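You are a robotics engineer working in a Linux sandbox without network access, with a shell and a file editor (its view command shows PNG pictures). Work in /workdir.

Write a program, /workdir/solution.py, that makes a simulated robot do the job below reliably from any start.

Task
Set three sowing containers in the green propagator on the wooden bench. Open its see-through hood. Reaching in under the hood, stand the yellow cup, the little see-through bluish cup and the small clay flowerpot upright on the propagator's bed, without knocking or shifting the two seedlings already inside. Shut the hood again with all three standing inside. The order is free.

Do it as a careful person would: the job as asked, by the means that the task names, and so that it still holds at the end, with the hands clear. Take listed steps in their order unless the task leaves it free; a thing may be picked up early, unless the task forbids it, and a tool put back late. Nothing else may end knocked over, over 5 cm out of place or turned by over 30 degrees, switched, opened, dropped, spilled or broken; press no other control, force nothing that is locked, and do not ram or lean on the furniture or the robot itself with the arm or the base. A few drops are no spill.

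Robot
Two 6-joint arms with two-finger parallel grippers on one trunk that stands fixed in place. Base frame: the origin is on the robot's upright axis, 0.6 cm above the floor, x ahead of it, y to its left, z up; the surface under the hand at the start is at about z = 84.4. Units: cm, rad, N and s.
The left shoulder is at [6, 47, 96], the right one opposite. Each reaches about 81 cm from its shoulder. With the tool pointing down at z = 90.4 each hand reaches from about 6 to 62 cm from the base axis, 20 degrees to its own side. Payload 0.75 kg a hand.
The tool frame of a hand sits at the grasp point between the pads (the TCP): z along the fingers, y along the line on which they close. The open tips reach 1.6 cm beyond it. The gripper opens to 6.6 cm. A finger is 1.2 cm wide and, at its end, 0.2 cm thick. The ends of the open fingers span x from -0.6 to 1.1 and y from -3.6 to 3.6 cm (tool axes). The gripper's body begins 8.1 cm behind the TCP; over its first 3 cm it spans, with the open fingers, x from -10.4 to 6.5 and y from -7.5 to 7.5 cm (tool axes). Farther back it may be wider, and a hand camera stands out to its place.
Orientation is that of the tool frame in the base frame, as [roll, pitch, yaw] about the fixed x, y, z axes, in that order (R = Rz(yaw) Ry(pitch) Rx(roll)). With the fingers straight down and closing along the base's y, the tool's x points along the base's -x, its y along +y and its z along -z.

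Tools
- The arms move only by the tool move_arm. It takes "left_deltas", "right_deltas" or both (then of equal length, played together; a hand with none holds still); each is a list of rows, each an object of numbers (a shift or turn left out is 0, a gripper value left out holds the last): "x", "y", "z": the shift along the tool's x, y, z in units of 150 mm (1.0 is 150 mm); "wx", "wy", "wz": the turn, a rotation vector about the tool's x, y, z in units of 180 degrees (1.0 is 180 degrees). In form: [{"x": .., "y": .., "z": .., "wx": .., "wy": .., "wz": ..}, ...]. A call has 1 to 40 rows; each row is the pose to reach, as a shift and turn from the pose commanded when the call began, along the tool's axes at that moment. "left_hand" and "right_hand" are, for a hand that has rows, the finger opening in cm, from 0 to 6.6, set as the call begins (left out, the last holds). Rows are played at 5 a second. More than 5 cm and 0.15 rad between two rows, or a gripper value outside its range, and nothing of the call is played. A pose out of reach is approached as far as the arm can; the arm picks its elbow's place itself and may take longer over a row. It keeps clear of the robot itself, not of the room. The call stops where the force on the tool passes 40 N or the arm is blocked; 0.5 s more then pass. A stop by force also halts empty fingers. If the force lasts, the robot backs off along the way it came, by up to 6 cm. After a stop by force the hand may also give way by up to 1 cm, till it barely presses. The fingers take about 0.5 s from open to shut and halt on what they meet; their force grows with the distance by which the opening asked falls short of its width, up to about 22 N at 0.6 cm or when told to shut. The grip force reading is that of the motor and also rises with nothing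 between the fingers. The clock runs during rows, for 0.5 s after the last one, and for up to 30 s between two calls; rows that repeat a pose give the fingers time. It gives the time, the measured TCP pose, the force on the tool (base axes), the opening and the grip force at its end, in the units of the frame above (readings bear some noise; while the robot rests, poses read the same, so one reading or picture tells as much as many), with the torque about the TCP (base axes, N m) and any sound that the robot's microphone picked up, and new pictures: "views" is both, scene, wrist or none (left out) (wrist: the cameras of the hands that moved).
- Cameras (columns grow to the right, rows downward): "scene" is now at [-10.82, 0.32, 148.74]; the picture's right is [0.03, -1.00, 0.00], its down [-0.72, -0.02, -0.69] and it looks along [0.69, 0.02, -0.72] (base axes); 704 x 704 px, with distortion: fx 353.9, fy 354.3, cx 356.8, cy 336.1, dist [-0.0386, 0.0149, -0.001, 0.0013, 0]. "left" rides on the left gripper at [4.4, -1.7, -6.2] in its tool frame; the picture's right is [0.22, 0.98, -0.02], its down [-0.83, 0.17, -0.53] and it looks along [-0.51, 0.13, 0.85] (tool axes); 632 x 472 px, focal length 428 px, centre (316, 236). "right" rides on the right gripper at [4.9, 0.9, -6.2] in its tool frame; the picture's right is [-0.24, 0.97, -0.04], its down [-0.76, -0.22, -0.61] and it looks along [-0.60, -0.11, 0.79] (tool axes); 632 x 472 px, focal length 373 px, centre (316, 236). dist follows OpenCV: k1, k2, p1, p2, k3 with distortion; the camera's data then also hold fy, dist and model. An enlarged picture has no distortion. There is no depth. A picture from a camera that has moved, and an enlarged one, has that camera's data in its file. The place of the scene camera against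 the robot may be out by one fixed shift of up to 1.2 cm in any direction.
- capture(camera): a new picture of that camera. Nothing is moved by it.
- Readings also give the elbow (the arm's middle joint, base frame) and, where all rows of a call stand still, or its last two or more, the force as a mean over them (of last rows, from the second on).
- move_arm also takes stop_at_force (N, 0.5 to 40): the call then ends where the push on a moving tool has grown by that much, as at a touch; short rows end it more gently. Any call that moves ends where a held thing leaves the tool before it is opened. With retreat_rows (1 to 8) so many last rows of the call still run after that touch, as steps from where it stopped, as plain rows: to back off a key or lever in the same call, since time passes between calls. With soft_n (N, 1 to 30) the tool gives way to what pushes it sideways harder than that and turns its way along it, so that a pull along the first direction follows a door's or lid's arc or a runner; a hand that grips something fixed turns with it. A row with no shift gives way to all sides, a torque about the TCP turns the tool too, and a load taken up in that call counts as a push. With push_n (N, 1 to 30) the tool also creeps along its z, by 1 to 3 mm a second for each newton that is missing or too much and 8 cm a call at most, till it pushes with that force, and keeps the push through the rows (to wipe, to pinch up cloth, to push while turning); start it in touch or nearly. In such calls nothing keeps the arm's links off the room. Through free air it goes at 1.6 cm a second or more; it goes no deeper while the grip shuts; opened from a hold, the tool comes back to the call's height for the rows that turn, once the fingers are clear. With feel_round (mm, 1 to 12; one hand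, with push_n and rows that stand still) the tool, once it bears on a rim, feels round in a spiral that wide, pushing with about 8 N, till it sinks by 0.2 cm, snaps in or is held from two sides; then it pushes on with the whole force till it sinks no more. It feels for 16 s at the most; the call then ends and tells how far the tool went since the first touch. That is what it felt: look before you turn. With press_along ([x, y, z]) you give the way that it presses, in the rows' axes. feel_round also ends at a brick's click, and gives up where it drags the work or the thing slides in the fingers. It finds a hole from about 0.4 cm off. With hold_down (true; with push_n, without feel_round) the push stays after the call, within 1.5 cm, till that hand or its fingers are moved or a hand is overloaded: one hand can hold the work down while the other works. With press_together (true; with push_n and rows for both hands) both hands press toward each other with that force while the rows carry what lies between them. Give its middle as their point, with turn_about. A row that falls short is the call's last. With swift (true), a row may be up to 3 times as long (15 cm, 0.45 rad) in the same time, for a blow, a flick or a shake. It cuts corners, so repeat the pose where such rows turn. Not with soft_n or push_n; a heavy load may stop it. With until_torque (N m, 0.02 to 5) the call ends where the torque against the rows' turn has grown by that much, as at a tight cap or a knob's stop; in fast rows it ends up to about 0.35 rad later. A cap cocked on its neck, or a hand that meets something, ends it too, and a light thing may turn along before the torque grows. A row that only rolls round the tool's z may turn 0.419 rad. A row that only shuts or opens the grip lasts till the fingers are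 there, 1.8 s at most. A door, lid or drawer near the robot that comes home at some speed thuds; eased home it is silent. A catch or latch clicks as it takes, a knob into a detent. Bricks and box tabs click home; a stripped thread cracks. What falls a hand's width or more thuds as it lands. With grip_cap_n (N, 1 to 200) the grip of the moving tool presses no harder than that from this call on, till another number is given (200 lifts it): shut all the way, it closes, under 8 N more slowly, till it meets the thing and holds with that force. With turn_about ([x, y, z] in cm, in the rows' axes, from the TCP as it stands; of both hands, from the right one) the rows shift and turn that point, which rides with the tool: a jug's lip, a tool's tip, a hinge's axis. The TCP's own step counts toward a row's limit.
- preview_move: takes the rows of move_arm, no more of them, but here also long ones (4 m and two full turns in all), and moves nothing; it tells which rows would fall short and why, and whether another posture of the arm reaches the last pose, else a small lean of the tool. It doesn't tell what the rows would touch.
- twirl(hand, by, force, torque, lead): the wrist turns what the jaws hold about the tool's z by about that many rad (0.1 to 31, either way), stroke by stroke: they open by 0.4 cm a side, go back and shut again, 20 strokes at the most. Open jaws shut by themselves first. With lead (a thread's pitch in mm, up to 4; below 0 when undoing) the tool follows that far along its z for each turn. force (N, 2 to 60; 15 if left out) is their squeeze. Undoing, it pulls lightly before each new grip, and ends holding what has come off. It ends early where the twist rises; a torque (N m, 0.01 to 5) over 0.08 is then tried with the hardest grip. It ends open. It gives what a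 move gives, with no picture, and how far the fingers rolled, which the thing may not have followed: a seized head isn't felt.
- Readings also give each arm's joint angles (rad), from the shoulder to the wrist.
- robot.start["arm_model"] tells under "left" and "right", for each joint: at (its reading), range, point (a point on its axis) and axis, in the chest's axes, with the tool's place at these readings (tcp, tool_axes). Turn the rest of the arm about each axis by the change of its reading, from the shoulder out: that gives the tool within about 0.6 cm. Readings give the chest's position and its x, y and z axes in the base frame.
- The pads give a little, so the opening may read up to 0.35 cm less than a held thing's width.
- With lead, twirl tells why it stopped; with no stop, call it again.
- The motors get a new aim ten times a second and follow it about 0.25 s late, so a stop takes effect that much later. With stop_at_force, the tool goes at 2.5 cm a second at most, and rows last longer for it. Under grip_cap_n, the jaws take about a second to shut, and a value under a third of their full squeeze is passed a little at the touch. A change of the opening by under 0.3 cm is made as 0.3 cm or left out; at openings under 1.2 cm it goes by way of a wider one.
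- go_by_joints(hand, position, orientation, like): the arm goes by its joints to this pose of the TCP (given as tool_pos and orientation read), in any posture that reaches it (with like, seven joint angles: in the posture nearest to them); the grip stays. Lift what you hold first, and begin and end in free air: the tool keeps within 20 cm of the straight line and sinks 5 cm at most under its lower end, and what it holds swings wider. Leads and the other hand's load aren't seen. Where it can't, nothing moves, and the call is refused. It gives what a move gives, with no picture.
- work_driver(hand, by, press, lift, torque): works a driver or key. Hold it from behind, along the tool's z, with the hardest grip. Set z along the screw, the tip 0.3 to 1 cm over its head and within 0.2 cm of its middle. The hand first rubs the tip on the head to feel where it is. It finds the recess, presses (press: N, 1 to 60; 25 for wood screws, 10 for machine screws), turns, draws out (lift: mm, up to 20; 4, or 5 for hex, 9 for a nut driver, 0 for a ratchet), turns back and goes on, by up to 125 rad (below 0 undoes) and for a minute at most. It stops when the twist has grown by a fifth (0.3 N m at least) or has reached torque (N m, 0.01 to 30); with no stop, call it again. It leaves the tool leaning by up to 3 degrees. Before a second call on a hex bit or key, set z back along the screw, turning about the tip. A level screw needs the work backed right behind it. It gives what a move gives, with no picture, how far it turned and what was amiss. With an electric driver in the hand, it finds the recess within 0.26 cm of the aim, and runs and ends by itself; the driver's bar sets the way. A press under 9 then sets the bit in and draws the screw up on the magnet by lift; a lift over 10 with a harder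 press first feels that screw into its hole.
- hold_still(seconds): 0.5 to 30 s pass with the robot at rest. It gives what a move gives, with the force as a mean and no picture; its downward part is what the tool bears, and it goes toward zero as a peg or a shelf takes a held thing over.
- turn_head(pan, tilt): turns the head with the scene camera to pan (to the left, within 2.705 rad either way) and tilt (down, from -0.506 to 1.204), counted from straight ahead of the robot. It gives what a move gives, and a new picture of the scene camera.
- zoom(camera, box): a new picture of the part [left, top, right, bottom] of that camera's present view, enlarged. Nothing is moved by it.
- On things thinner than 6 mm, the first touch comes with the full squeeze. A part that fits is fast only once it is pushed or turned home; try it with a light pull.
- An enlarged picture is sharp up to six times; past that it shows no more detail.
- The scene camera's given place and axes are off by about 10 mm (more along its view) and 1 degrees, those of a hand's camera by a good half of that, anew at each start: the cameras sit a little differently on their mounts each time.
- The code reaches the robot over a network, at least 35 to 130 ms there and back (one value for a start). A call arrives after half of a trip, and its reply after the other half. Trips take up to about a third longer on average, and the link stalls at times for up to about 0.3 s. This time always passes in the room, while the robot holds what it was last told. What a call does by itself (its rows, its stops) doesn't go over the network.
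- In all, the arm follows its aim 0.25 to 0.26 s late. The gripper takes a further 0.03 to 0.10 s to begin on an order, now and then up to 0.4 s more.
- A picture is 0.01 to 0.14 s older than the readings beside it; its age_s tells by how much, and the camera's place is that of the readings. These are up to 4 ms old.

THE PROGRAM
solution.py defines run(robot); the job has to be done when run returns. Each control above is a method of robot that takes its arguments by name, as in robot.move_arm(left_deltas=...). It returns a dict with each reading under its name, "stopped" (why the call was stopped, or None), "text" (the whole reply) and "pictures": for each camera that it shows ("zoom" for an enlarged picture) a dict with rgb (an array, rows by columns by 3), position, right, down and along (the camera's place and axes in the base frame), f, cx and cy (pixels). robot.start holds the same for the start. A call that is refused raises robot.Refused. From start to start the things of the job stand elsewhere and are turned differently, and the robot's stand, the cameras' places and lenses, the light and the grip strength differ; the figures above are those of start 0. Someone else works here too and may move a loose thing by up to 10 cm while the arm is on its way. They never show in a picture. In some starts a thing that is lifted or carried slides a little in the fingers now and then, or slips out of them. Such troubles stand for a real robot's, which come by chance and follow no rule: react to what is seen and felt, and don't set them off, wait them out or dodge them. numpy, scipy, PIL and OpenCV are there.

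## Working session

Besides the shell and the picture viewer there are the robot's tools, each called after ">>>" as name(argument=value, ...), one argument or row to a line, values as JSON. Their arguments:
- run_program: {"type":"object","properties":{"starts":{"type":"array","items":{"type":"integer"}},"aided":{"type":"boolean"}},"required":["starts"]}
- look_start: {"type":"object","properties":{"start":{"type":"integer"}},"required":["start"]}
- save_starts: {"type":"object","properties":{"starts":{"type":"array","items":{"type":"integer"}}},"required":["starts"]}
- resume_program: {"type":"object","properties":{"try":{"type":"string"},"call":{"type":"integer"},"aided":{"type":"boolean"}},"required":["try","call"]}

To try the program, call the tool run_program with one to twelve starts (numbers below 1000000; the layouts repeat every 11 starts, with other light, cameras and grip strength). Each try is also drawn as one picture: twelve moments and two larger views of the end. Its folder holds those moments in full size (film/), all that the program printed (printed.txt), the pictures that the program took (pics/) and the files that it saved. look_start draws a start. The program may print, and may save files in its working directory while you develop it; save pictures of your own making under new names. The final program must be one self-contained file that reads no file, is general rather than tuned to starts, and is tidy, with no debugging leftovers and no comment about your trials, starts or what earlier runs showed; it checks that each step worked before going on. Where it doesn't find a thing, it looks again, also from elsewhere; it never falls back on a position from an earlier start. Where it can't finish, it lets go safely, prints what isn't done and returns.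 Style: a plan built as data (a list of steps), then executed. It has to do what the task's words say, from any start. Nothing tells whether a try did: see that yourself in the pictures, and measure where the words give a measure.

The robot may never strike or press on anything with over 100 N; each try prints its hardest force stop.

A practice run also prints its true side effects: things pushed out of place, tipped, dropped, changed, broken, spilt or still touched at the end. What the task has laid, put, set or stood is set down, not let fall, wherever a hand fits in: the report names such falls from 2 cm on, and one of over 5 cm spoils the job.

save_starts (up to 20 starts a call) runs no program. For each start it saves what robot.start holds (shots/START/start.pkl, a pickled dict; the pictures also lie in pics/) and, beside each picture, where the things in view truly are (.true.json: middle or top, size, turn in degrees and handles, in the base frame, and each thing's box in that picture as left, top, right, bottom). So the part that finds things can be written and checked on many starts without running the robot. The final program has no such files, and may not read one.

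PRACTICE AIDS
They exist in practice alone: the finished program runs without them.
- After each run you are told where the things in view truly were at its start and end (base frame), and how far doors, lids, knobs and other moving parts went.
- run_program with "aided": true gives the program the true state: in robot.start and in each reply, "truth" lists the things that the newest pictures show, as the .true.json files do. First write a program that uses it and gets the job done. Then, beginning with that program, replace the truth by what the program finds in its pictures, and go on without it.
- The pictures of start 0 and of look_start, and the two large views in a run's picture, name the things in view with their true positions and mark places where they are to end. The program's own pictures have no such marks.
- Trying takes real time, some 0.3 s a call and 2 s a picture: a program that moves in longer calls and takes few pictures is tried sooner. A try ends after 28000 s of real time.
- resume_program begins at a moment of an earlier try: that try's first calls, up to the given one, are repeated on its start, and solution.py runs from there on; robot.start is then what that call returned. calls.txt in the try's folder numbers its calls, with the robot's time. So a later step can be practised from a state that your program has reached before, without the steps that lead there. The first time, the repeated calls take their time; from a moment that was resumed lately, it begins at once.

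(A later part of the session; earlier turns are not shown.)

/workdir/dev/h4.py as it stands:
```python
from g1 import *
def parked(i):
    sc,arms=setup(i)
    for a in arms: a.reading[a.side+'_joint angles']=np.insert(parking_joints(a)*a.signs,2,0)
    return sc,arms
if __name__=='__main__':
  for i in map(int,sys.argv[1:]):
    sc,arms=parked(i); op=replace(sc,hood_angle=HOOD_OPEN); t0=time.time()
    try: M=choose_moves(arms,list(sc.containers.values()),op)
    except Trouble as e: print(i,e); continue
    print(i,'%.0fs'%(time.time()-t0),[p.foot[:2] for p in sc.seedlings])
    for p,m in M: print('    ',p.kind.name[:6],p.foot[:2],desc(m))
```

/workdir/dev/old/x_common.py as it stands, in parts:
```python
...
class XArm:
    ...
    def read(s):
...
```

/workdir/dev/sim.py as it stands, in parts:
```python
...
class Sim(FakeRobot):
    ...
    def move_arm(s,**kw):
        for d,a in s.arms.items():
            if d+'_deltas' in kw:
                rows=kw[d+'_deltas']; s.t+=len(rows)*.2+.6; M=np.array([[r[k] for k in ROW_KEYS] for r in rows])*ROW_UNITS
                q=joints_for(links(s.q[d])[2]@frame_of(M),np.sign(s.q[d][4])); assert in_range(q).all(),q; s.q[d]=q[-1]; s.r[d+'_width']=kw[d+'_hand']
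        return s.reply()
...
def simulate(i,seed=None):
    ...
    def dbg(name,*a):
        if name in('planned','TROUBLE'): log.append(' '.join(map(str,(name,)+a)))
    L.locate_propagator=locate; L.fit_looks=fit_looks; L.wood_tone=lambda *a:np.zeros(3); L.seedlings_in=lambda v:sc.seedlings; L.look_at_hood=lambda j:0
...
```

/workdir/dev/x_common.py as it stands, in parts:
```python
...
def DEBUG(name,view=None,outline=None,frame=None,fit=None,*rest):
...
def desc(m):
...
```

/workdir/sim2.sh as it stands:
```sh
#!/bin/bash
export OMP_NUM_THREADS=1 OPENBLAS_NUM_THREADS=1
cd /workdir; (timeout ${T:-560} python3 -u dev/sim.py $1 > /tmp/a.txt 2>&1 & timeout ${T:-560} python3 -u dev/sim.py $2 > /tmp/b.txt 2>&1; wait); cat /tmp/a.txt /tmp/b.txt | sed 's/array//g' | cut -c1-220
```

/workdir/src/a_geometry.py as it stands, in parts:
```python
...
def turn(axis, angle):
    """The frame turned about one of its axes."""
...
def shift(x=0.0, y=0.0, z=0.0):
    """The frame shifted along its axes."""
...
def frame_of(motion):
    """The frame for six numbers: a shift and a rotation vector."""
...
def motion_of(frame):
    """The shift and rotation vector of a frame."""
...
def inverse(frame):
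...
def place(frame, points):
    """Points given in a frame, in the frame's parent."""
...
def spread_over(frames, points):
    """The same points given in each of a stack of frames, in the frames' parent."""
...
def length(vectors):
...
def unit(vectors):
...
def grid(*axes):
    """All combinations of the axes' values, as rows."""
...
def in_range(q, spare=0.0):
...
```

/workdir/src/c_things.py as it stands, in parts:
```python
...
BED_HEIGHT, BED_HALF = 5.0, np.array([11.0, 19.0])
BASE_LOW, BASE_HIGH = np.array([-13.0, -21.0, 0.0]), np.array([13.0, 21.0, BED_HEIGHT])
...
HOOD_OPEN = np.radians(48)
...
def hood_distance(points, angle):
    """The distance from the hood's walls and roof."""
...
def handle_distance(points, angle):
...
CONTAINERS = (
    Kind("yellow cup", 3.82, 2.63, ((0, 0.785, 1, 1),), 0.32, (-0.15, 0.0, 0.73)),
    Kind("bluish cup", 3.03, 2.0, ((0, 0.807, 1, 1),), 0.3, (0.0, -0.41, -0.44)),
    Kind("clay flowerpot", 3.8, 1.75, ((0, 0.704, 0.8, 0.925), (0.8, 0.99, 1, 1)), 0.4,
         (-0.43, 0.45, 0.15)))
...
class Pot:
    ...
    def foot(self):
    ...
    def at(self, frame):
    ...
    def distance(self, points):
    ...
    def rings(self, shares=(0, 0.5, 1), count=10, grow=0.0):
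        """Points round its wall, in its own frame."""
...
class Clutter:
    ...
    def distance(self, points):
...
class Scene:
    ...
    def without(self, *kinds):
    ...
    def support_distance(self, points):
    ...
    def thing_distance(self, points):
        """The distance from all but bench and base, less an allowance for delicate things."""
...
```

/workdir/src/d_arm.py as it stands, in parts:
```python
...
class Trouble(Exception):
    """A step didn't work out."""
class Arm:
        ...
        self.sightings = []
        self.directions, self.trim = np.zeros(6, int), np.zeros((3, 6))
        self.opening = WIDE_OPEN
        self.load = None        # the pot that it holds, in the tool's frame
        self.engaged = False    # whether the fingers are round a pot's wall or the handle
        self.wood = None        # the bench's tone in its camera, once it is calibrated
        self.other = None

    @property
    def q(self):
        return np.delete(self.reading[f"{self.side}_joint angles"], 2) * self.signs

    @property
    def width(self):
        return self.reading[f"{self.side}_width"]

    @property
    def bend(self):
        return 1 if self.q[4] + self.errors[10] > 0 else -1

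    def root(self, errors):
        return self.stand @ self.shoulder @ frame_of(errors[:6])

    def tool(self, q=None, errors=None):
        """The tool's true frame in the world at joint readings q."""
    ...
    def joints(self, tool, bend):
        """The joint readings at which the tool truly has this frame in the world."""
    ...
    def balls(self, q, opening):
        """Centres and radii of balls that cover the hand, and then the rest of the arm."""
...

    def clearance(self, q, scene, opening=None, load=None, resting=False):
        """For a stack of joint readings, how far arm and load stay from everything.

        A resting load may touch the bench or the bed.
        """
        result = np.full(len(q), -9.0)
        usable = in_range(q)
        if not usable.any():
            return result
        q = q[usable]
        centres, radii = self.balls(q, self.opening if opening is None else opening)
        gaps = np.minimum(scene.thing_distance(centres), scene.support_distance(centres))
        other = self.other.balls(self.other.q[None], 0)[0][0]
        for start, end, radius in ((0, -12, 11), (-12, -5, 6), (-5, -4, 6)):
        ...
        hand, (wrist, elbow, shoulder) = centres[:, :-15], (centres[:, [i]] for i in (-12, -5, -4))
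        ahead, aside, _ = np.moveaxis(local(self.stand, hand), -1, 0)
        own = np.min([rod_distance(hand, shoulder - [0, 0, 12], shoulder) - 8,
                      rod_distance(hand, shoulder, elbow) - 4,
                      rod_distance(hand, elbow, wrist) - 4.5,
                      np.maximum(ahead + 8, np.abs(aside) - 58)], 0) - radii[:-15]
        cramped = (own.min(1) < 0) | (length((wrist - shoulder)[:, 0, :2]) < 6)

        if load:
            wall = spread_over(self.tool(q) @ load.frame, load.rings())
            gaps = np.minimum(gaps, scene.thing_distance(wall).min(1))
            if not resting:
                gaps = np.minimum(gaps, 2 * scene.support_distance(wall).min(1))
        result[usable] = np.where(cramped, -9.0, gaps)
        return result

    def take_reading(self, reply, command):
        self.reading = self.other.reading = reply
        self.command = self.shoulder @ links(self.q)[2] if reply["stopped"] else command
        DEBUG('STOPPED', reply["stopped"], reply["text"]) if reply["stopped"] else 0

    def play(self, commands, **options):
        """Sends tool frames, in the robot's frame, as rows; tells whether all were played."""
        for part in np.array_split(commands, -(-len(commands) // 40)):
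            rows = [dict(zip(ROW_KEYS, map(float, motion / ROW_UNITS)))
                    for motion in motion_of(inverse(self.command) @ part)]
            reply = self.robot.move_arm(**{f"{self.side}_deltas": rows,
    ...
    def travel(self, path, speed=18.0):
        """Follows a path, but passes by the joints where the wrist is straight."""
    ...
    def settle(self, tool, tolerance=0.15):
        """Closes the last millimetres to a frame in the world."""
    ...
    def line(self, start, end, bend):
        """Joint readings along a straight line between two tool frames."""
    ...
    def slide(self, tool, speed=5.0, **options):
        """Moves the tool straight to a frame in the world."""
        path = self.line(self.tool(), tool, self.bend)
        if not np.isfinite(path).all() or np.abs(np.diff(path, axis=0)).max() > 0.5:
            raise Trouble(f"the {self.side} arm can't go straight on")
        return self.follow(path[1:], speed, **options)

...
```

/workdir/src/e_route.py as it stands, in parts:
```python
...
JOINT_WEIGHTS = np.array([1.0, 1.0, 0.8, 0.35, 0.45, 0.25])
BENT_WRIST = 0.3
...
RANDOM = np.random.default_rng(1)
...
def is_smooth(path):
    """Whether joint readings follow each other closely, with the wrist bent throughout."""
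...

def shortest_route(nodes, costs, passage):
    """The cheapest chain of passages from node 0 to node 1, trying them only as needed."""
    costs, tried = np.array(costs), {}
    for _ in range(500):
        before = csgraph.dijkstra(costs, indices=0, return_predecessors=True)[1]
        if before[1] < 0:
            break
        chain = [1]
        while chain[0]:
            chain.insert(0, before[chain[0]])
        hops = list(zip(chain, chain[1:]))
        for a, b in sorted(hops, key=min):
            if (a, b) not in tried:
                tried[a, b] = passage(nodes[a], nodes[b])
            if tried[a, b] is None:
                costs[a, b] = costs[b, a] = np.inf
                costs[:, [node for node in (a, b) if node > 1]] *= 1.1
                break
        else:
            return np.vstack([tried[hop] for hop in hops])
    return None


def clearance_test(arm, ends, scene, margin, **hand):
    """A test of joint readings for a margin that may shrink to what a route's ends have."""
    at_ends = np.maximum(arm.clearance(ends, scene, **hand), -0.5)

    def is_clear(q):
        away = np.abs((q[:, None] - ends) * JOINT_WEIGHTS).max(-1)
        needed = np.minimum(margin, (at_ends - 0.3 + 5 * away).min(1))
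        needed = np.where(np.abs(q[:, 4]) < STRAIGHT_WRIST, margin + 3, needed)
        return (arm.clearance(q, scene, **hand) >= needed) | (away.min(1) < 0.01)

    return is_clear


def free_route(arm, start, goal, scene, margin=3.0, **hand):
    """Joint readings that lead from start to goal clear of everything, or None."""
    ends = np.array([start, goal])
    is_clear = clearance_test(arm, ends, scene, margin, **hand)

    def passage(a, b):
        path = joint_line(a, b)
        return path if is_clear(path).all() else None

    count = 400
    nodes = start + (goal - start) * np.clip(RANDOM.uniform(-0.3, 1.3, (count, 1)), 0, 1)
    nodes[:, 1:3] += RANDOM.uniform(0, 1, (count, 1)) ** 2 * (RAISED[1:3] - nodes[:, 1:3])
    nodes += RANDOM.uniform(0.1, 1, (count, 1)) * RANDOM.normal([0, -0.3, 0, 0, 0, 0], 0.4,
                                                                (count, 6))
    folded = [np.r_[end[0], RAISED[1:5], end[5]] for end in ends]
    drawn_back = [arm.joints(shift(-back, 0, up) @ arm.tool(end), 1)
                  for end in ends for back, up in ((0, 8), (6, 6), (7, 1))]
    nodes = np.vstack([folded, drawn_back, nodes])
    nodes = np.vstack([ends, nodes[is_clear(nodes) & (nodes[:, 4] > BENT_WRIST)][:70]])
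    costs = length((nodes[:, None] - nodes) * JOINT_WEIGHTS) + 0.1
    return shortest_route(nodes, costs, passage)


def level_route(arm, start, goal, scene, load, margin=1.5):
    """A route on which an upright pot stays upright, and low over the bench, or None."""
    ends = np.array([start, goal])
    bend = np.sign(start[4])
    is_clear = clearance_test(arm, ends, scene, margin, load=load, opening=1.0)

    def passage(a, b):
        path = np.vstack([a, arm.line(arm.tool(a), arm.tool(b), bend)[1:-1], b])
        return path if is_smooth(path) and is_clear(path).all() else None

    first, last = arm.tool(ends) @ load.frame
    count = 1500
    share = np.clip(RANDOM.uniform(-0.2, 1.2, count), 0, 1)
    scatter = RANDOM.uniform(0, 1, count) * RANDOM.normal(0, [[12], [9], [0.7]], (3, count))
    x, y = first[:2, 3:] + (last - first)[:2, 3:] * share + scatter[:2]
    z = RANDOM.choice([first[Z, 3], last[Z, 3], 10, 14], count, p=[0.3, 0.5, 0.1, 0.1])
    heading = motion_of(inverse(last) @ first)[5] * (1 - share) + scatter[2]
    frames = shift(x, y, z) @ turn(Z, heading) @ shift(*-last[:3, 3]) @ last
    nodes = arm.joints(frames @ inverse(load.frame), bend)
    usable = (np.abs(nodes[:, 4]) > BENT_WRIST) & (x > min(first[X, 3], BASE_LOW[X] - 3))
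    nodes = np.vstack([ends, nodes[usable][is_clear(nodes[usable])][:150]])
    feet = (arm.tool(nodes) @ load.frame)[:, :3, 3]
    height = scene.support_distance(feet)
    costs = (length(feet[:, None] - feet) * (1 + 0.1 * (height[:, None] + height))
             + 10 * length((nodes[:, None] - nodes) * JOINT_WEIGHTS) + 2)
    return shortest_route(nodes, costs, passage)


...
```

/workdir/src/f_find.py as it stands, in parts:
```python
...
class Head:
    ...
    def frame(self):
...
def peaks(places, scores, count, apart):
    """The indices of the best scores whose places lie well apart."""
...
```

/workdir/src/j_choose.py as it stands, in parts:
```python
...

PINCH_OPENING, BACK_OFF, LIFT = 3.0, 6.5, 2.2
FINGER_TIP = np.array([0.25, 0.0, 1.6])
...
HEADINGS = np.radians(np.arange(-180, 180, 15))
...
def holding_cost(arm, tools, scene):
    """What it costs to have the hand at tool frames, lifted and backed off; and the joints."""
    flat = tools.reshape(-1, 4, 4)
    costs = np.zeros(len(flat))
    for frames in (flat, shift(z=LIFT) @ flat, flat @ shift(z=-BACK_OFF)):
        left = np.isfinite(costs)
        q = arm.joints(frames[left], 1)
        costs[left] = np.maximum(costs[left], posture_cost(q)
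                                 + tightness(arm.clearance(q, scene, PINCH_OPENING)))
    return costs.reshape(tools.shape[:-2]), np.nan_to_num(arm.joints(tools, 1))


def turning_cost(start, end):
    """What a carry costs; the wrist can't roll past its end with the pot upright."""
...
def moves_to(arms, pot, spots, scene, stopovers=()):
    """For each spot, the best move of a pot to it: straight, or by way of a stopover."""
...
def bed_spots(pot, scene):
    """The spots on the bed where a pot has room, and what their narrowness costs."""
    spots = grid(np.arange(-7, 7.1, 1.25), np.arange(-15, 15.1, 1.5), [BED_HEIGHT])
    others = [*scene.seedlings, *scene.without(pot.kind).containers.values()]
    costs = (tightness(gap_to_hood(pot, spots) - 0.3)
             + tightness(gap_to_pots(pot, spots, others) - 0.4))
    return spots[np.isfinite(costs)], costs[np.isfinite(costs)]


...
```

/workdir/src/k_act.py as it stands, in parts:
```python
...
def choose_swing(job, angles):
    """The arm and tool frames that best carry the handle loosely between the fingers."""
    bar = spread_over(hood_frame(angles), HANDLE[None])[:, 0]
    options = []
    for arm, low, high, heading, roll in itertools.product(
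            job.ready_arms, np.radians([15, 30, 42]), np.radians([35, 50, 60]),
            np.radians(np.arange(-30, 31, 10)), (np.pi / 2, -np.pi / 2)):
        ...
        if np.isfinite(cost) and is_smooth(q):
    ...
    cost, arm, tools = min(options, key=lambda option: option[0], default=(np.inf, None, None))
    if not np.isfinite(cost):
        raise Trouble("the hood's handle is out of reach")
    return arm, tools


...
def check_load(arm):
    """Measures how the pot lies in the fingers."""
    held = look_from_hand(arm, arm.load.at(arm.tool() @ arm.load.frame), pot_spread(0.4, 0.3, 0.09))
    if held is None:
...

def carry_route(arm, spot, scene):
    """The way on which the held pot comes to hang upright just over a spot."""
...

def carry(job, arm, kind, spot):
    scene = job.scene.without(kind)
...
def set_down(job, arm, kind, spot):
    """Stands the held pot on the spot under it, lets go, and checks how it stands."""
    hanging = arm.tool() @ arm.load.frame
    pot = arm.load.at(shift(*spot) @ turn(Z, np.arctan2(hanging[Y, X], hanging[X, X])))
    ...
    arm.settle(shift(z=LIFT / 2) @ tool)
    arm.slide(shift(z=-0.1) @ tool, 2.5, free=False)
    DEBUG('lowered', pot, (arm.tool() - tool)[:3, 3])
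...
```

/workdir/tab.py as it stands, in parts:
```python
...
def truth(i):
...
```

```bash
cd /workdir && cat > dev/h6.py <<'EOF'
from h4 import *
def limit(arm,tool,sc):
    out=[]
    for f in (tool,shift(z=LIFT)@tool,tool@shift(z=-BACK_OFF)):
        q=arm.joints(f[None],1); c,r=arm.balls(q,PINCH_OPENING); c=c[0]
        D={'hood':hood_distance(c,sc.hood_angle),'handle':handle_distance(c,sc.hood_angle),'sup':sc.support_distance(c),'clut':sc.clutter.distance(c)-1.5}
        for j,p in enumerate(sc.seedlings): D['sp%d'%j]=p.distance(c)-.5; D['leaf%d'%j]=length(c-place(p.frame,[0,0,p.height+1.5]))-2.5
        for p in sc.containers.values(): D[p.kind.name[:4]]=p.distance(c)
        k=min(D,key=lambda k:(D[k]-r).min()); out.append('%s b%d %.1f'%(k,(D[k]-r).argmin(),(D[k]-r).min()))
    return ', '.join(out)+' q4 %.2f'%arm.joints(tool,1)[4]
if __name__=='__main__':
  for i in map(int,sys.argv[1:]):
    sc,arms=parked(i); op=replace(sc,hood_angle=HOOD_OPEN); e=op.without(*CONTAINERS); print('==',i,[p.foot[:2] for p in sc.seedlings])
    for k in CONTAINERS:
        p=sc.containers[k]; S,c=bed_spots(p,op); M=moves_to(arms,p,S,e); tot=c+[m.cost for m in M]
        for j in peaks(S,-tot,5,5.5):
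            m=M[j]
            if m.arm is None: continue
            T=shift(*S[j])@turn(Z,HEADINGS)@m.grasp; h=holding_cost(m.arm,T,e)[0]; t=T[h.argmin()]
            print(k.name[:4],'spot %.1f'%c[j],desc(m),'| place %.1f hd %.0f'%(h.min(),np.degrees(np.arctan2(t[1,2],t[0,2]))),limit(m.arm,t,e),'| pick %.1f'%holding_cost(m.arm,(p.frame@m.grasp)[None],e)[0][0])
EOF
python3 dev/h6.py 10 1 | sed 's/array//g'; python3 - <<'EOF'
import sys; sys.path.insert(0,'/workdir')
from tab import truth
for i in (1,10,21,7): 
    T=truth(i); print([T[n] for n in T if 'seedling' in n][0])
EOF
```

```text
== 10 [([-5.38, 15.36]), ([-3.83, -1.57])]
yell spot 2.9 l 4.3 [ -4.5 -13.5] lean 41 flip 0 | place 3.1 hd -10 hood b34 1.6, hood b24 1.6, hood b7 4.3 q4 0.48 | pick 0.3
yell spot 11.2 l 20.0 [-2.   7.5] lean 58 flip 0 | place 4.9 hd -12 leaf1 b10 1.6, hood b24 1.2, hood b7 4.4 q4 0.84 | pick 0.8
yell spot 26.0 l 2.6 [ -5.75 -15.  ] lean 41 flip 1 | place 1.4 hd 25 hood b30 3.1, hood b30 2.3, hood b3 5.6 q4 0.61 | pick 0.3
yell spot 26.0 l 2.6 [ -5.75 -15.  ] lean 41 flip 1 | place 1.4 hd 25 hood b30 3.1, hood b30 2.3, hood b3 5.6 q4 0.61 | pick 0.3
yell spot 26.0 l 2.6 [ -5.75 -15.  ] lean 41 flip 1 | place 1.4 hd 25 hood b30 3.1, hood b30 2.3, hood b3 5.6 q4 0.61 | pick 0.3
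blui spot 1.4 l 2.4 [ -5.75 -13.5 ] lean 33 flip 1 | place 1.0 hd 22 hood b18 4.1, hood b18 2.6, hood b30 4.6 q4 0.56 | pick 0.5
blui spot 8.6 l 3.3 [-7.  6.] lean 33 flip 1 | place 1.7 hd -37 leaf0 b19 2.6, hood b18 2.0, hood b25 4.1 q4 1.14 | pick 0.4
blui spot 1.4 l 11.9 [ -0.75 -10.5 ] lean 49 flip 1 | place 6.7 hd 40 sp1 b9 1.1, hood b18 1.0, hood b30 1.2 q4 0.65 | pick 0.5
blui spot 1.8 l 26.5 [-0.75  7.5 ] lean 41 flip 1 | place 23.1 hd -24 sp1 b1 0.6, hood b18 0.6, hood b18 0.6 q4 0.96 | pick 0.6
blui spot 4.5 l 1.7 [ -7. -15.] lean 26 flip 1 | place 0.8 hd 18 sup b9 3.6, hood b18 2.9, hood b30 4.1 q4 0.70 | pick 0.6
clay spot 1.4 l 5.2 [ -4.5 -13.5] lean 41 flip 1 | place 1.4 hd 43 hood b30 3.7, hood b30 2.2, hood b30 3.0 q4 0.76 | pick 2.4
clay spot 0.8 l 29.1 [  1.75 -12.  ] lean 58 flip 1 | place 13.2 hd -29 leaf1 b19 1.0, hood b18 0.7, hood b18 0.8 q4 0.66 | pick 1.4
clay spot 6.1 l 4.5 [ -5.75 -15.  ] lean 41 flip 1 | place 0.6 hd 28 hood b18 4.4, hood b18 3.4, hood b30 6.1 q4 0.56 | pick 2.4
clay spot 6.1 l 4.5 [ -5.75 -15.  ] lean 41 flip 1 | place 0.6 hd 28 hood b18 4.4, hood b18 3.4, hood b30 6.1 q4 0.56 | pick 2.4
clay spot 6.1 l 4.5 [ -5.75 -15.  ] lean 41 flip 1 | place 0.6 hd 28 hood b18 4.4, hood b18 3.4, hood b30 6.1 q4 0.56 | pick 2.4
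== 1 [([-3.46, 16.02]), ([-2.98,  4.37])]
yell spot 2.8 l 4.3 [ -4.5 -13.5] lean 41 flip 0 | place 2.9 hd -10 hood b34 1.6, hood b24 1.6, hood b7 4.3 q4 0.73 | pick 0.3
yell spot 2.9 l 4.3 [-4.5 -7.5] lean 41 flip 0 | place 2.9 hd -10 hood b34 1.6, hood b24 1.6, hood b7 4.3 q4 0.85 | pick 0.3
yell spot 26.0 l 2.6 [ -5.75 -15.  ] lean 41 flip 0 | place 1.2 hd -10 hood b34 2.4, hood b8 2.9, hood b7 5.5 q4 0.73 | pick 0.3
yell spot 26.0 l 2.6 [ -5.75 -15.  ] lean 41 flip 0 | place 1.2 hd -10 hood b34 2.4, hood b8 2.9, hood b7 5.5 q4 0.73 | pick 0.3
yell spot 26.0 l 2.6 [ -5.75 -15.  ] lean 41 flip 0 | place 1.2 hd -10 hood b34 2.4, hood b8 2.9, hood b7 5.5 q4 0.73 | pick 0.3
blui spot 1.4 l 2.9 [ -5.75 -13.5 ] lean 33 flip 1 | place 1.4 hd 37 hood b30 3.8, hood b30 2.3, hood b30 2.9 q4 0.59 | pick 0.4
blui spot 1.6 l 3.1 [-5.75 -6.  ] lean 33 flip 1 | place 1.3 hd 22 sp1 b11 3.5, hood b18 2.5, hood b30 4.6 q4 0.56 | pick 0.4
blui spot 0.6 l 16.0 [ -0.75 -10.5 ] lean 41 flip 1 | place 12.8 hd -9 hood b18 2.6, hood b18 0.8, hood b18 0.7 q4 0.62 | pick 0.3
blui spot 1.3 l 16.7 [ 0.5 -4.5] lean 49 flip 1 | place 11.0 hd 5 hood b18 2.7, hood b18 1.0, hood b18 0.8 q4 0.46 | pick 0.4
blui spot 2.3 l 27.4 [  3. -15.] lean 58 flip 1 | place 10.5 hd -12 sup b34 1.6, hood b3 1.4, hood b18 0.8 q4 0.54 | pick 2.4
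clay spot 1.1 l 31.0 [-4.5 -9. ] lean 58 flip 1 | place 0.8 hd 14 sup b34 3.2, hood b18 3.6, sp1 b9 8.2 q4 0.51 | pick 15.5
clay spot 0.6 l 34.2 [  1.75 -10.5 ] lean 58 flip 1 | place 4.1 hd -1 sp1 b19 1.7, hood b18 1.3, hood b18 1.4 q4 0.62 | pick 15.5
clay spot 5.6 l 30.5 [ -5.75 -15.  ] lean 58 flip 1 | place 0.5 hd -1 sup b35 3.8, hood b18 3.6, hood b18 8.8 q4 0.70 | pick 15.5
clay spot 3.0 l 33.5 [-0.75 -4.5 ] lean 58 flip 1 | place 3.6 hd 59 sp1 b9 1.6, hood b18 1.4, hood b30 2.2 q4 0.63 | pick 15.5
clay spot 35.8 l 31.5 [-7. -3.] lean 58 flip 1 | place 1.6 hd 74 sup b35 2.1, hood b30 3.6, hood b30 3.2 q4 0.85 | pick 15.5
{'name': 'basil seedling', 'centre': [31.5, 89.8, 93.1], 'size': [6.8, 6.8, 6.6], 'yaw': 83.0, 'tilt': 0, 'foot_top_z': [89.8, 96.4]}
{'name': 'basil seedling', 'centre': [41.5, 80.0, 92.9], 'size': [7.0, 7.0, 5.9], 'yaw': 142.0, 'tilt': 0, 'foot_top_z': [90.0, 95.8]}
{'name': 'basil seedling', 'centre': [41.5, 80.0, 92.9], 'size': [7.0, 7.0, 5.9], 'yaw': 142.0, 'tilt': 0, 'foot_top_z': [90.0, 95.8]}
{'name': 'basil seedling', 'centre': [53.5, 21.3, 94.0], 'size': [7.0, 7.0, 6.2], 'yaw': -174.0, 'tilt': 0, 'foot_top_z': [90.9, 97.2]}
```

```bash
cd /workdir && python3 - <<'EOF'
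s=open('src/d_arm.py').read()
a=s.index('    def clearance'); b=s.index('        result = np.full(len(q), -9.0)')
s=s[:a]+'''    def clearance(self, q, scene, opening=None):
        """For a stack of joint readings, how far the arm stays from everything."""
'''+s[b:]
a=s.index('\n        if load:\n'); b=s.index('    def take_reading')
s=s[:a]+'''        result[usable] = np.where(cramped, -9.0, gaps)
        return result

    def gaps(self, q, scene):
        """Columns of the arm's clearance, and its load's from things and from the ground."""
        columns = [self.clearance(q, scene)]
        if self.load:
            wall = spread_over(self.tool(np.nan_to_num(q)) @ self.load.frame, self.load.rings())
            columns += [scene.thing_distance(wall).min(1),
                        0.8 * scene.support_distance(wall).min(1)]
        return np.stack(columns, -1)

'''+s[b:]
s=s.replace('''        if not np.isfinite(path).all() or np.abs(np.diff(path, axis=0)).max() > 0.5:''','''        if not in_range(path, -0.05).all() or np.abs(np.diff(path, axis=0)).max() > 0.5:''')
s=s.replace('''    def root(self, errors):''','''    @property
    def held(self):
        """The pot that it holds, in the world."""
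        return self.load.at(self.tool() @ self.load.frame)

    def root(self, errors):''')
open('src/d_arm.py','w').write(s)

s=open('src/e_route.py').read()
a=s.index('def clearance_test'); b=s.index('    def passage(a, b):')
s=s[:a]+'''def clearance_test(arm, ends, scene, margin):
    """A test of joint readings for a margin that may shrink to what a route's ends have."""
    at_ends = np.maximum(arm.gaps(ends, scene), -0.5)

    def is_clear(q):
        away = np.abs((q[:, None] - ends) * JOINT_WEIGHTS).max(-1)
        needed = np.minimum(margin, (at_ends - 0.3 + 5 * away[..., None]).min(1))
        return (arm.gaps(q, scene) >= needed).all(1) | (away.min(1) < 0.01)

    return is_clear


def free_route(arm, goal, scene, margin):
    """Joint readings that lead to a goal clear of everything, or None."""
    start, _ = ends = np.array([arm.q, goal])
    is_clear = clearance_test(arm, ends, scene, margin)

'''+s[b:]
s=s.replace('''    drawn_back = [arm.joints(shift(-back, 0, up) @ arm.tool(end), 1)
                  for end in ends for back, up in ((0, 8), (6, 6), (7, 1))]
    nodes = np.vstack([folded, drawn_back, nodes])''','''    nearby = [arm.joints(drawn_back(arm.tool(end), back, up), 1)
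              for end in ends for back, up in ((0, 8), (6, 6), (5, 1), (10, 3))]
    nodes = np.vstack([folded, nearby, nodes])''')
s=s.replace('''def shortest_route''','''def drawn_back(tools, back, up=0.0):
    """Tool frames moved level against the way they point, and up."""
    offsets = [0, 0, up] - back * unit(tools[..., :3, Z] * [1, 1, 0])
    return shift(*np.moveaxis(offsets, -1, 0)) @ tools


def shortest_route''')
a=s.index('def level_route')
s=s[:a]+'''def level_route(arm, goal, scene, margin):
    """A route on which the held pot stays upright, and low over the bench, or None."""
    ends = np.array([arm.q, goal])
    is_clear = clearance_test(arm, ends, scene, margin)

    def passage(a, b):
        path = np.vstack([a, arm.line(arm.tool(a), arm.tool(b), 1)[1:-1], b])
        return path if is_smooth(path) and is_clear(path).all() else None

    def nodes_round(shares, scatter, swing, wanted, ahead=None):
        """Clear nodes scattered round points of the straight way."""
        count = len(shares)
        feet = first[:3, 3] + (last - first)[:3, 3] * shares[:, None]
        feet[:, X] = feet[:, X] if ahead is None else ahead
        feet[:, :2] += RANDOM.normal(0, scatter, (count, 2))
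        feet[:, Z] = RANDOM.choice([first[Z, 3], last[Z, 3]], count) + RANDOM.choice(
            [0, 0.7, 1.4, 1.4, 4, 8], count)
        heading = motion_of(inverse(last) @ first)[5] * (1 - shares) + RANDOM.normal(0, swing, count)
        frames = shift(*feet.T) @ turn(Z, heading) @ shift(*-last[:3, 3]) @ last
        nodes = arm.joints(frames @ inverse(arm.load.frame), 1)
        return nodes[(nodes[:, 4] > BENT_WRIST) & is_clear(nodes)][:wanted]

    first, last = arm.tool(ends) @ arm.load.frame
    along = RANDOM.uniform(0, 1, 500)
    nodes = np.vstack([ends, nodes_round(0 * along, 3, 0.3, 20), nodes_round(along, 7, 0.5, 40),
                       nodes_round(along ** 0.5, 2.5, 0.4, 40, BASE_LOW[X] - 1),
                       nodes_round(along ** 0, 3.5, 0.15, 30)])
    feet = (arm.tool(nodes) @ arm.load.frame)[:, :3, 3]
    height = scene.support_distance(feet) + 5 * np.maximum(BASE_LOW[X] - 4 - feet[:, X], 0)
    costs = (length(feet[:, None] - feet) * (1 + 0.1 * (height[:, None] + height))
             + 10 * length((nodes[:, None] - nodes) * JOINT_WEIGHTS) + 2)
    return shortest_route(nodes, costs, passage)


def go(arm, goal, scene, margin=3.0):
    """Takes the arm to joint readings through free air."""
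    for share in (1, 0.7, 0.45, 0.25):
        path = free_route(arm, goal, scene, share * margin)
        if path is not None:
            DEBUG('narrow route', share) if share < 1 else 0
            return arm.travel(path)
    raise Trouble(f"there is no free way for the {arm.side} arm")


'''
open('src/e_route.py','w').write(s)

s=open('src/j_choose.py').read()
s=s.replace("PINCH_OPENING, BACK_OFF, LIFT = 3.0, 6.5, 2.2","PINCH_OPENING, BACK_OFF, LIFT = 3.0, 4.2, 1.4")
s=s.replace('''    for frames in (flat, shift(z=LIFT) @ flat, flat @ shift(z=-BACK_OFF)):
        left = np.isfinite(costs)
        q = arm.joints(frames[left], 1)
''','''    clear = flat @ shift(z=-BACK_OFF)
    for frames in (flat, shift(z=LIFT) @ flat, clear, drawn_back(clear, 3, 0.5)):
        left = np.isfinite(costs)
        q = arm.joints(frames[left], 1)
''')
s=s.replace("grid(np.arange(-7, 7.1, 1.25), np.arange(-15, 15.1, 1.5), [BED_HEIGHT])","grid(np.r_[-7.4:-4:0.8, -3:7:1.5], np.arange(-15.6, 15.7, 1.2), [BED_HEIGHT])")
open('src/j_choose.py','w').write(s)

s=open('src/k_act.py').read()
a=s.index('def carry_route'); b=s.index('def carry(')
s=s[:a]+'''def ways_to_stand(arm, spot, turns, scene):
    """The tool frames, best first, that stand the held pot on a spot in one of these turns."""
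    tilts = np.arccos(np.clip(turns[:, Z, Z], -1, 1))
    tools = (shift(*spot) @ shift(z=arm.load.foot_radius * np.sin(tilts) / 2) @ turns
             @ inverse(arm.load.frame))
    costs, joints = holding_cost(arm, tools, scene)
    costs += turning_cost(arm.q, joints) + (tilts / 0.06) ** 2
    DEBUG('stand costs', np.sort(costs)[:3], tilts[np.argsort(costs)[:3]])
    return tools[np.argsort(costs)[:np.isfinite(costs).sum()]]


def carry_route(arm, spot, scene):
    """The way on which the held pot comes to hang upright just over a spot."""
    heading, roll, pitch = grid(np.radians(np.arange(0, 360, 7.5)), *[(-0.08, 0, 0.08)] * 2).T
    tools = ways_to_stand(arm, spot, turn(Z, heading) @ turn(X, roll) @ turn(Y, pitch), scene)
    for margin, tool in itertools.product((1.6, 1.0, 0.6), tools[:12:4]):
        goal = arm.joints(shift(z=LIFT) @ tool, 1)
        route = (level_route(arm, goal, scene, margin) if arm.held.tilt < 0.6
                 else free_route(arm, goal, scene, 2 * margin))
        DEBUG('carry route', margin, route is not None)
        if route is not None:
            return route
    raise Trouble(f"there is no way to its place for the {arm.load.kind.name}")


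'''+s[b:]
a=s.index('    hanging = arm.tool() @ arm.load.frame'); b=s.index('    arm.slide(shift(z=-0.1) @ tool')
s=s[:a]+'''    hanging = shift(*-arm.held.foot) @ arm.held.frame
    upright = turn(Z, np.arctan2(hanging[Y, X], hanging[X, X]))
    turns = frame_of(np.linspace(0, 1, 5)[:, None] * motion_of(hanging @ inverse(upright))) @ upright
    tools = ways_to_stand(arm, spot, turns, job.scene.without(kind))
    tool = tools[0] if len(tools) else shift(*spot) @ hanging @ inverse(arm.load.frame)
    pot = arm.load.at(shift(*spot) @ upright)
    arm.settle(shift(z=LIFT / 2) @ tool)
'''+s[b:]
s=s.replace("arm.load.at(arm.tool() @ arm.load.frame)","arm.held")
s=s.replace('''    if not np.isfinite(cost):
        raise Trouble("the hood's handle''','''    DEBUG('swing', len(options), cost)
    if not np.isfinite(cost):
        raise Trouble("the hood's handle''')
open('src/k_act.py','w').write(s)
s=open('dev/sim.py').read()
s=s.replace("if name in('planned','TROUBLE'):","if name in('planned','TROUBLE','narrow route') or name=='swing' and a[1]>3 or name=='carry route' and not a[1]:").replace("assert in_range(q).all(),q","assert in_range(q,-.06).all(),q")
open('dev/sim.py','w').write(s)
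EOF
./sim2.sh "-v 1 2 3 4 5" "-v 7 10 0 8"
```

```text
== 1 None robot 362 cpu 250 jumps 0 Not done: the bluish cup isn't standing on the bed; the hood isn't shut.
     planned clay flowerpot l 23.8 [ 1.5 -7.2] lean 58 flip 1
     planned yellow cup l 3.4 [ -5.  -14.4] lean 41 flip 0
     planned bluish cup l 2.8 [-6.6 -3.6] lean 33 flip 1
     carry route 1.6 False
     carry route 1.6 False
     carry route 1.6 False
     carry route 1.0 False
     carry route 1.0 False
     carry route 1.0 False
     carry route 0.6 False
     carry route 0.6 False
     carry route 0.6 False
     TROUBLE Couldn't carry it to the bed: there is no way to its place for the bluish cup.
     planned bluish cup l 2.6 [-6.6 -3.6] lean 33 flip 1
     carry route 1.6 False
     carry route 1.6 False
     carry route 1.6 False
     carry route 1.0 False
     carry route 1.0 False
     carry route 1.0 False
     carry route 0.6 False
     carry route 0.6 False
     carry route 0.6 False
     TROUBLE Couldn't carry it to the bed: there is no way to its place for the bluish cup.
     planned bluish cup l 2.6 [-6.6 -3.6] lean 33 flip 1
     carry route 1.6 False
     carry route 1.6 False
     carry route 1.6 False
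     carry route 1.0 False
     carry route 1.0 False
     carry route 1.0 False
     carry route 0.6 False
     carry route 0.6 False
     carry route 0.6 False
     TROUBLE Couldn't carry it to the bed: there is no way to its place for the bluish cup.
     planned bluish cup l 2.6 [-6.6 -3.6] lean 33 flip 1
     carry route 1.6 False
     carry route 1.6 False
     carry route 1.6 False
     carry route 1.0 False
     carry route 1.0 False
     carry route 1.0 False
     carry route 0.6 False
     carry route 0.6 False
     carry route 0.6 False
     TROUBLE Couldn't carry it to the bed: there is no way to its place for the bluish cup.
== 2 None robot 360 cpu 95 jumps 0 All three stand under the shut hood.
     narrow route 0.7
     narrow route 0.7
     planned yellow cup r 22.8 [-1.5 -4.8] lean 58 flip 0
     planned bluish cup l 5.4 [-5.8 14.4] lean 33 flip 1
     planned clay flowerpot r 1.8 [ -5.8 -14.4] lean 41 flip 1
     swing 45 5.114249313682577
== 3 None robot 446 cpu 171 jumps 0 Not done: the bluish cup isn't standing on the bed; the hood isn't shut.
     planned yellow cup l 4.1 [ -5.  -14.4] lean 41 flip 0
     planned clay flowerpot l 22.2 [-5.8 -4.8] lean 58 flip 1
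     planned bluish cup l 3.3 [-6.6  4.8] lean 33 flip 1
     carry route 1.6 False
     carry route 1.6 False
     carry route 1.6 False
     carry route 1.0 False
     carry route 1.0 False
     carry route 1.0 False
     carry route 0.6 False
     carry route 0.6 False
     carry route 0.6 False
     TROUBLE Couldn't carry it to the bed: there is no way to its place for the clay flowerpot.
     planned clay flowerpot l 25.6 [-5.8 -4.8] lean 58 flip 1
     planned bluish cup l 3.1 [-6.6  4.8] lean 33 flip 1
     carry route 1.6 False
     carry route 1.6 False
     carry route 1.6 False
     carry route 1.0 False
     carry route 1.0 False
     carry route 1.0 False
     carry route 0.6 False
     carry route 0.6 False
     carry route 0.6 False
     TROUBLE Couldn't carry it to the bed: there is no way to its place for the clay flowerpot.
     planned clay flowerpot l 3.9 [-5.8 -4.8] lean 25 flip 1
     planned bluish cup l 3.1 [-6.6  4.8] lean 33 flip 1
     carry route 1.6 False
     carry route 1.6 False
     carry route 1.6 False
     carry route 1.0 False
     carry route 1.0 False
     carry route 1.0 False
     carry route 0.6 False
     carry route 0.6 False
     carry route 0.6 False
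     TROUBLE Couldn't carry it to the bed: there is no way to its place for the bluish cup.
     planned bluish cup l 3.6 [-6.6  4.8] lean 33 flip 1
     carry route 1.6 False
     carry route 1.6 False
     carry route 1.6 False
     carry route 1.0 False
     carry route 1.0 False
     carry route 1.0 False
     carry route 0.6 False
     carry route 0.6 False
     carry route 0.6 False
     TROUBLE Couldn't carry it to the bed: there is no way to its place for the bluish cup.
== 7 None robot 321 cpu 87 jumps 0 All three stand under the shut hood.
     planned yellow cup r 4.8 [ -4.2 -13.2] lean 49 flip 0
     planned clay flowerpot r 6.9 [-5.8  3.6] lean 49 flip 0
     planned bluish cup l 4.0 [-6.6 14.4] lean 33 flip 1
== 10 None robot 300 cpu 73 jumps 0 All three stand under the shut hood.
     planned bluish cup l 24.1 [  3.  -10.8] lean 58 flip 1
     planned yellow cup l 10.7 [-3.   7.2] lean 49 flip 0
     planned clay flowerpot l 4.4 [ -5.8 -14.4] lean 41 flip 1
== 0 None robot 474 cpu 102 jumps 0 All three stand under the shut hood.
     narrow route 0.45
     planned clay flowerpot l 15.8 [-1.5  6. ] lean 41 flip 1 via (r 0.9 [-14. -29.] lean 25 flip 0)
     planned bluish cup l 11.3 [-5.8 14.4] lean 33 flip 1 via (r 1.1 [-14. -29.] lean 26 flip 1)
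     planned yellow cup r 4.1 [ -4.2 -14.4] lean 49 flip 0
     swing 48 inf
     TROUBLE Couldn't shut the hood: the hood's handle is out of reach.
== 8 None robot 354 cpu 59 jumps 0 All three stand under the shut hood.
     narrow route 0.7
     planned yellow cup l 4.7 [-4.2 -3.6] lean 49 flip 0
     planned bluish cup l 3.5 [-6.6 15.6] lean 26 flip 1
     planned clay flowerpot r 3.2 [ -5.8 -14.4] lean 41 flip 1
```

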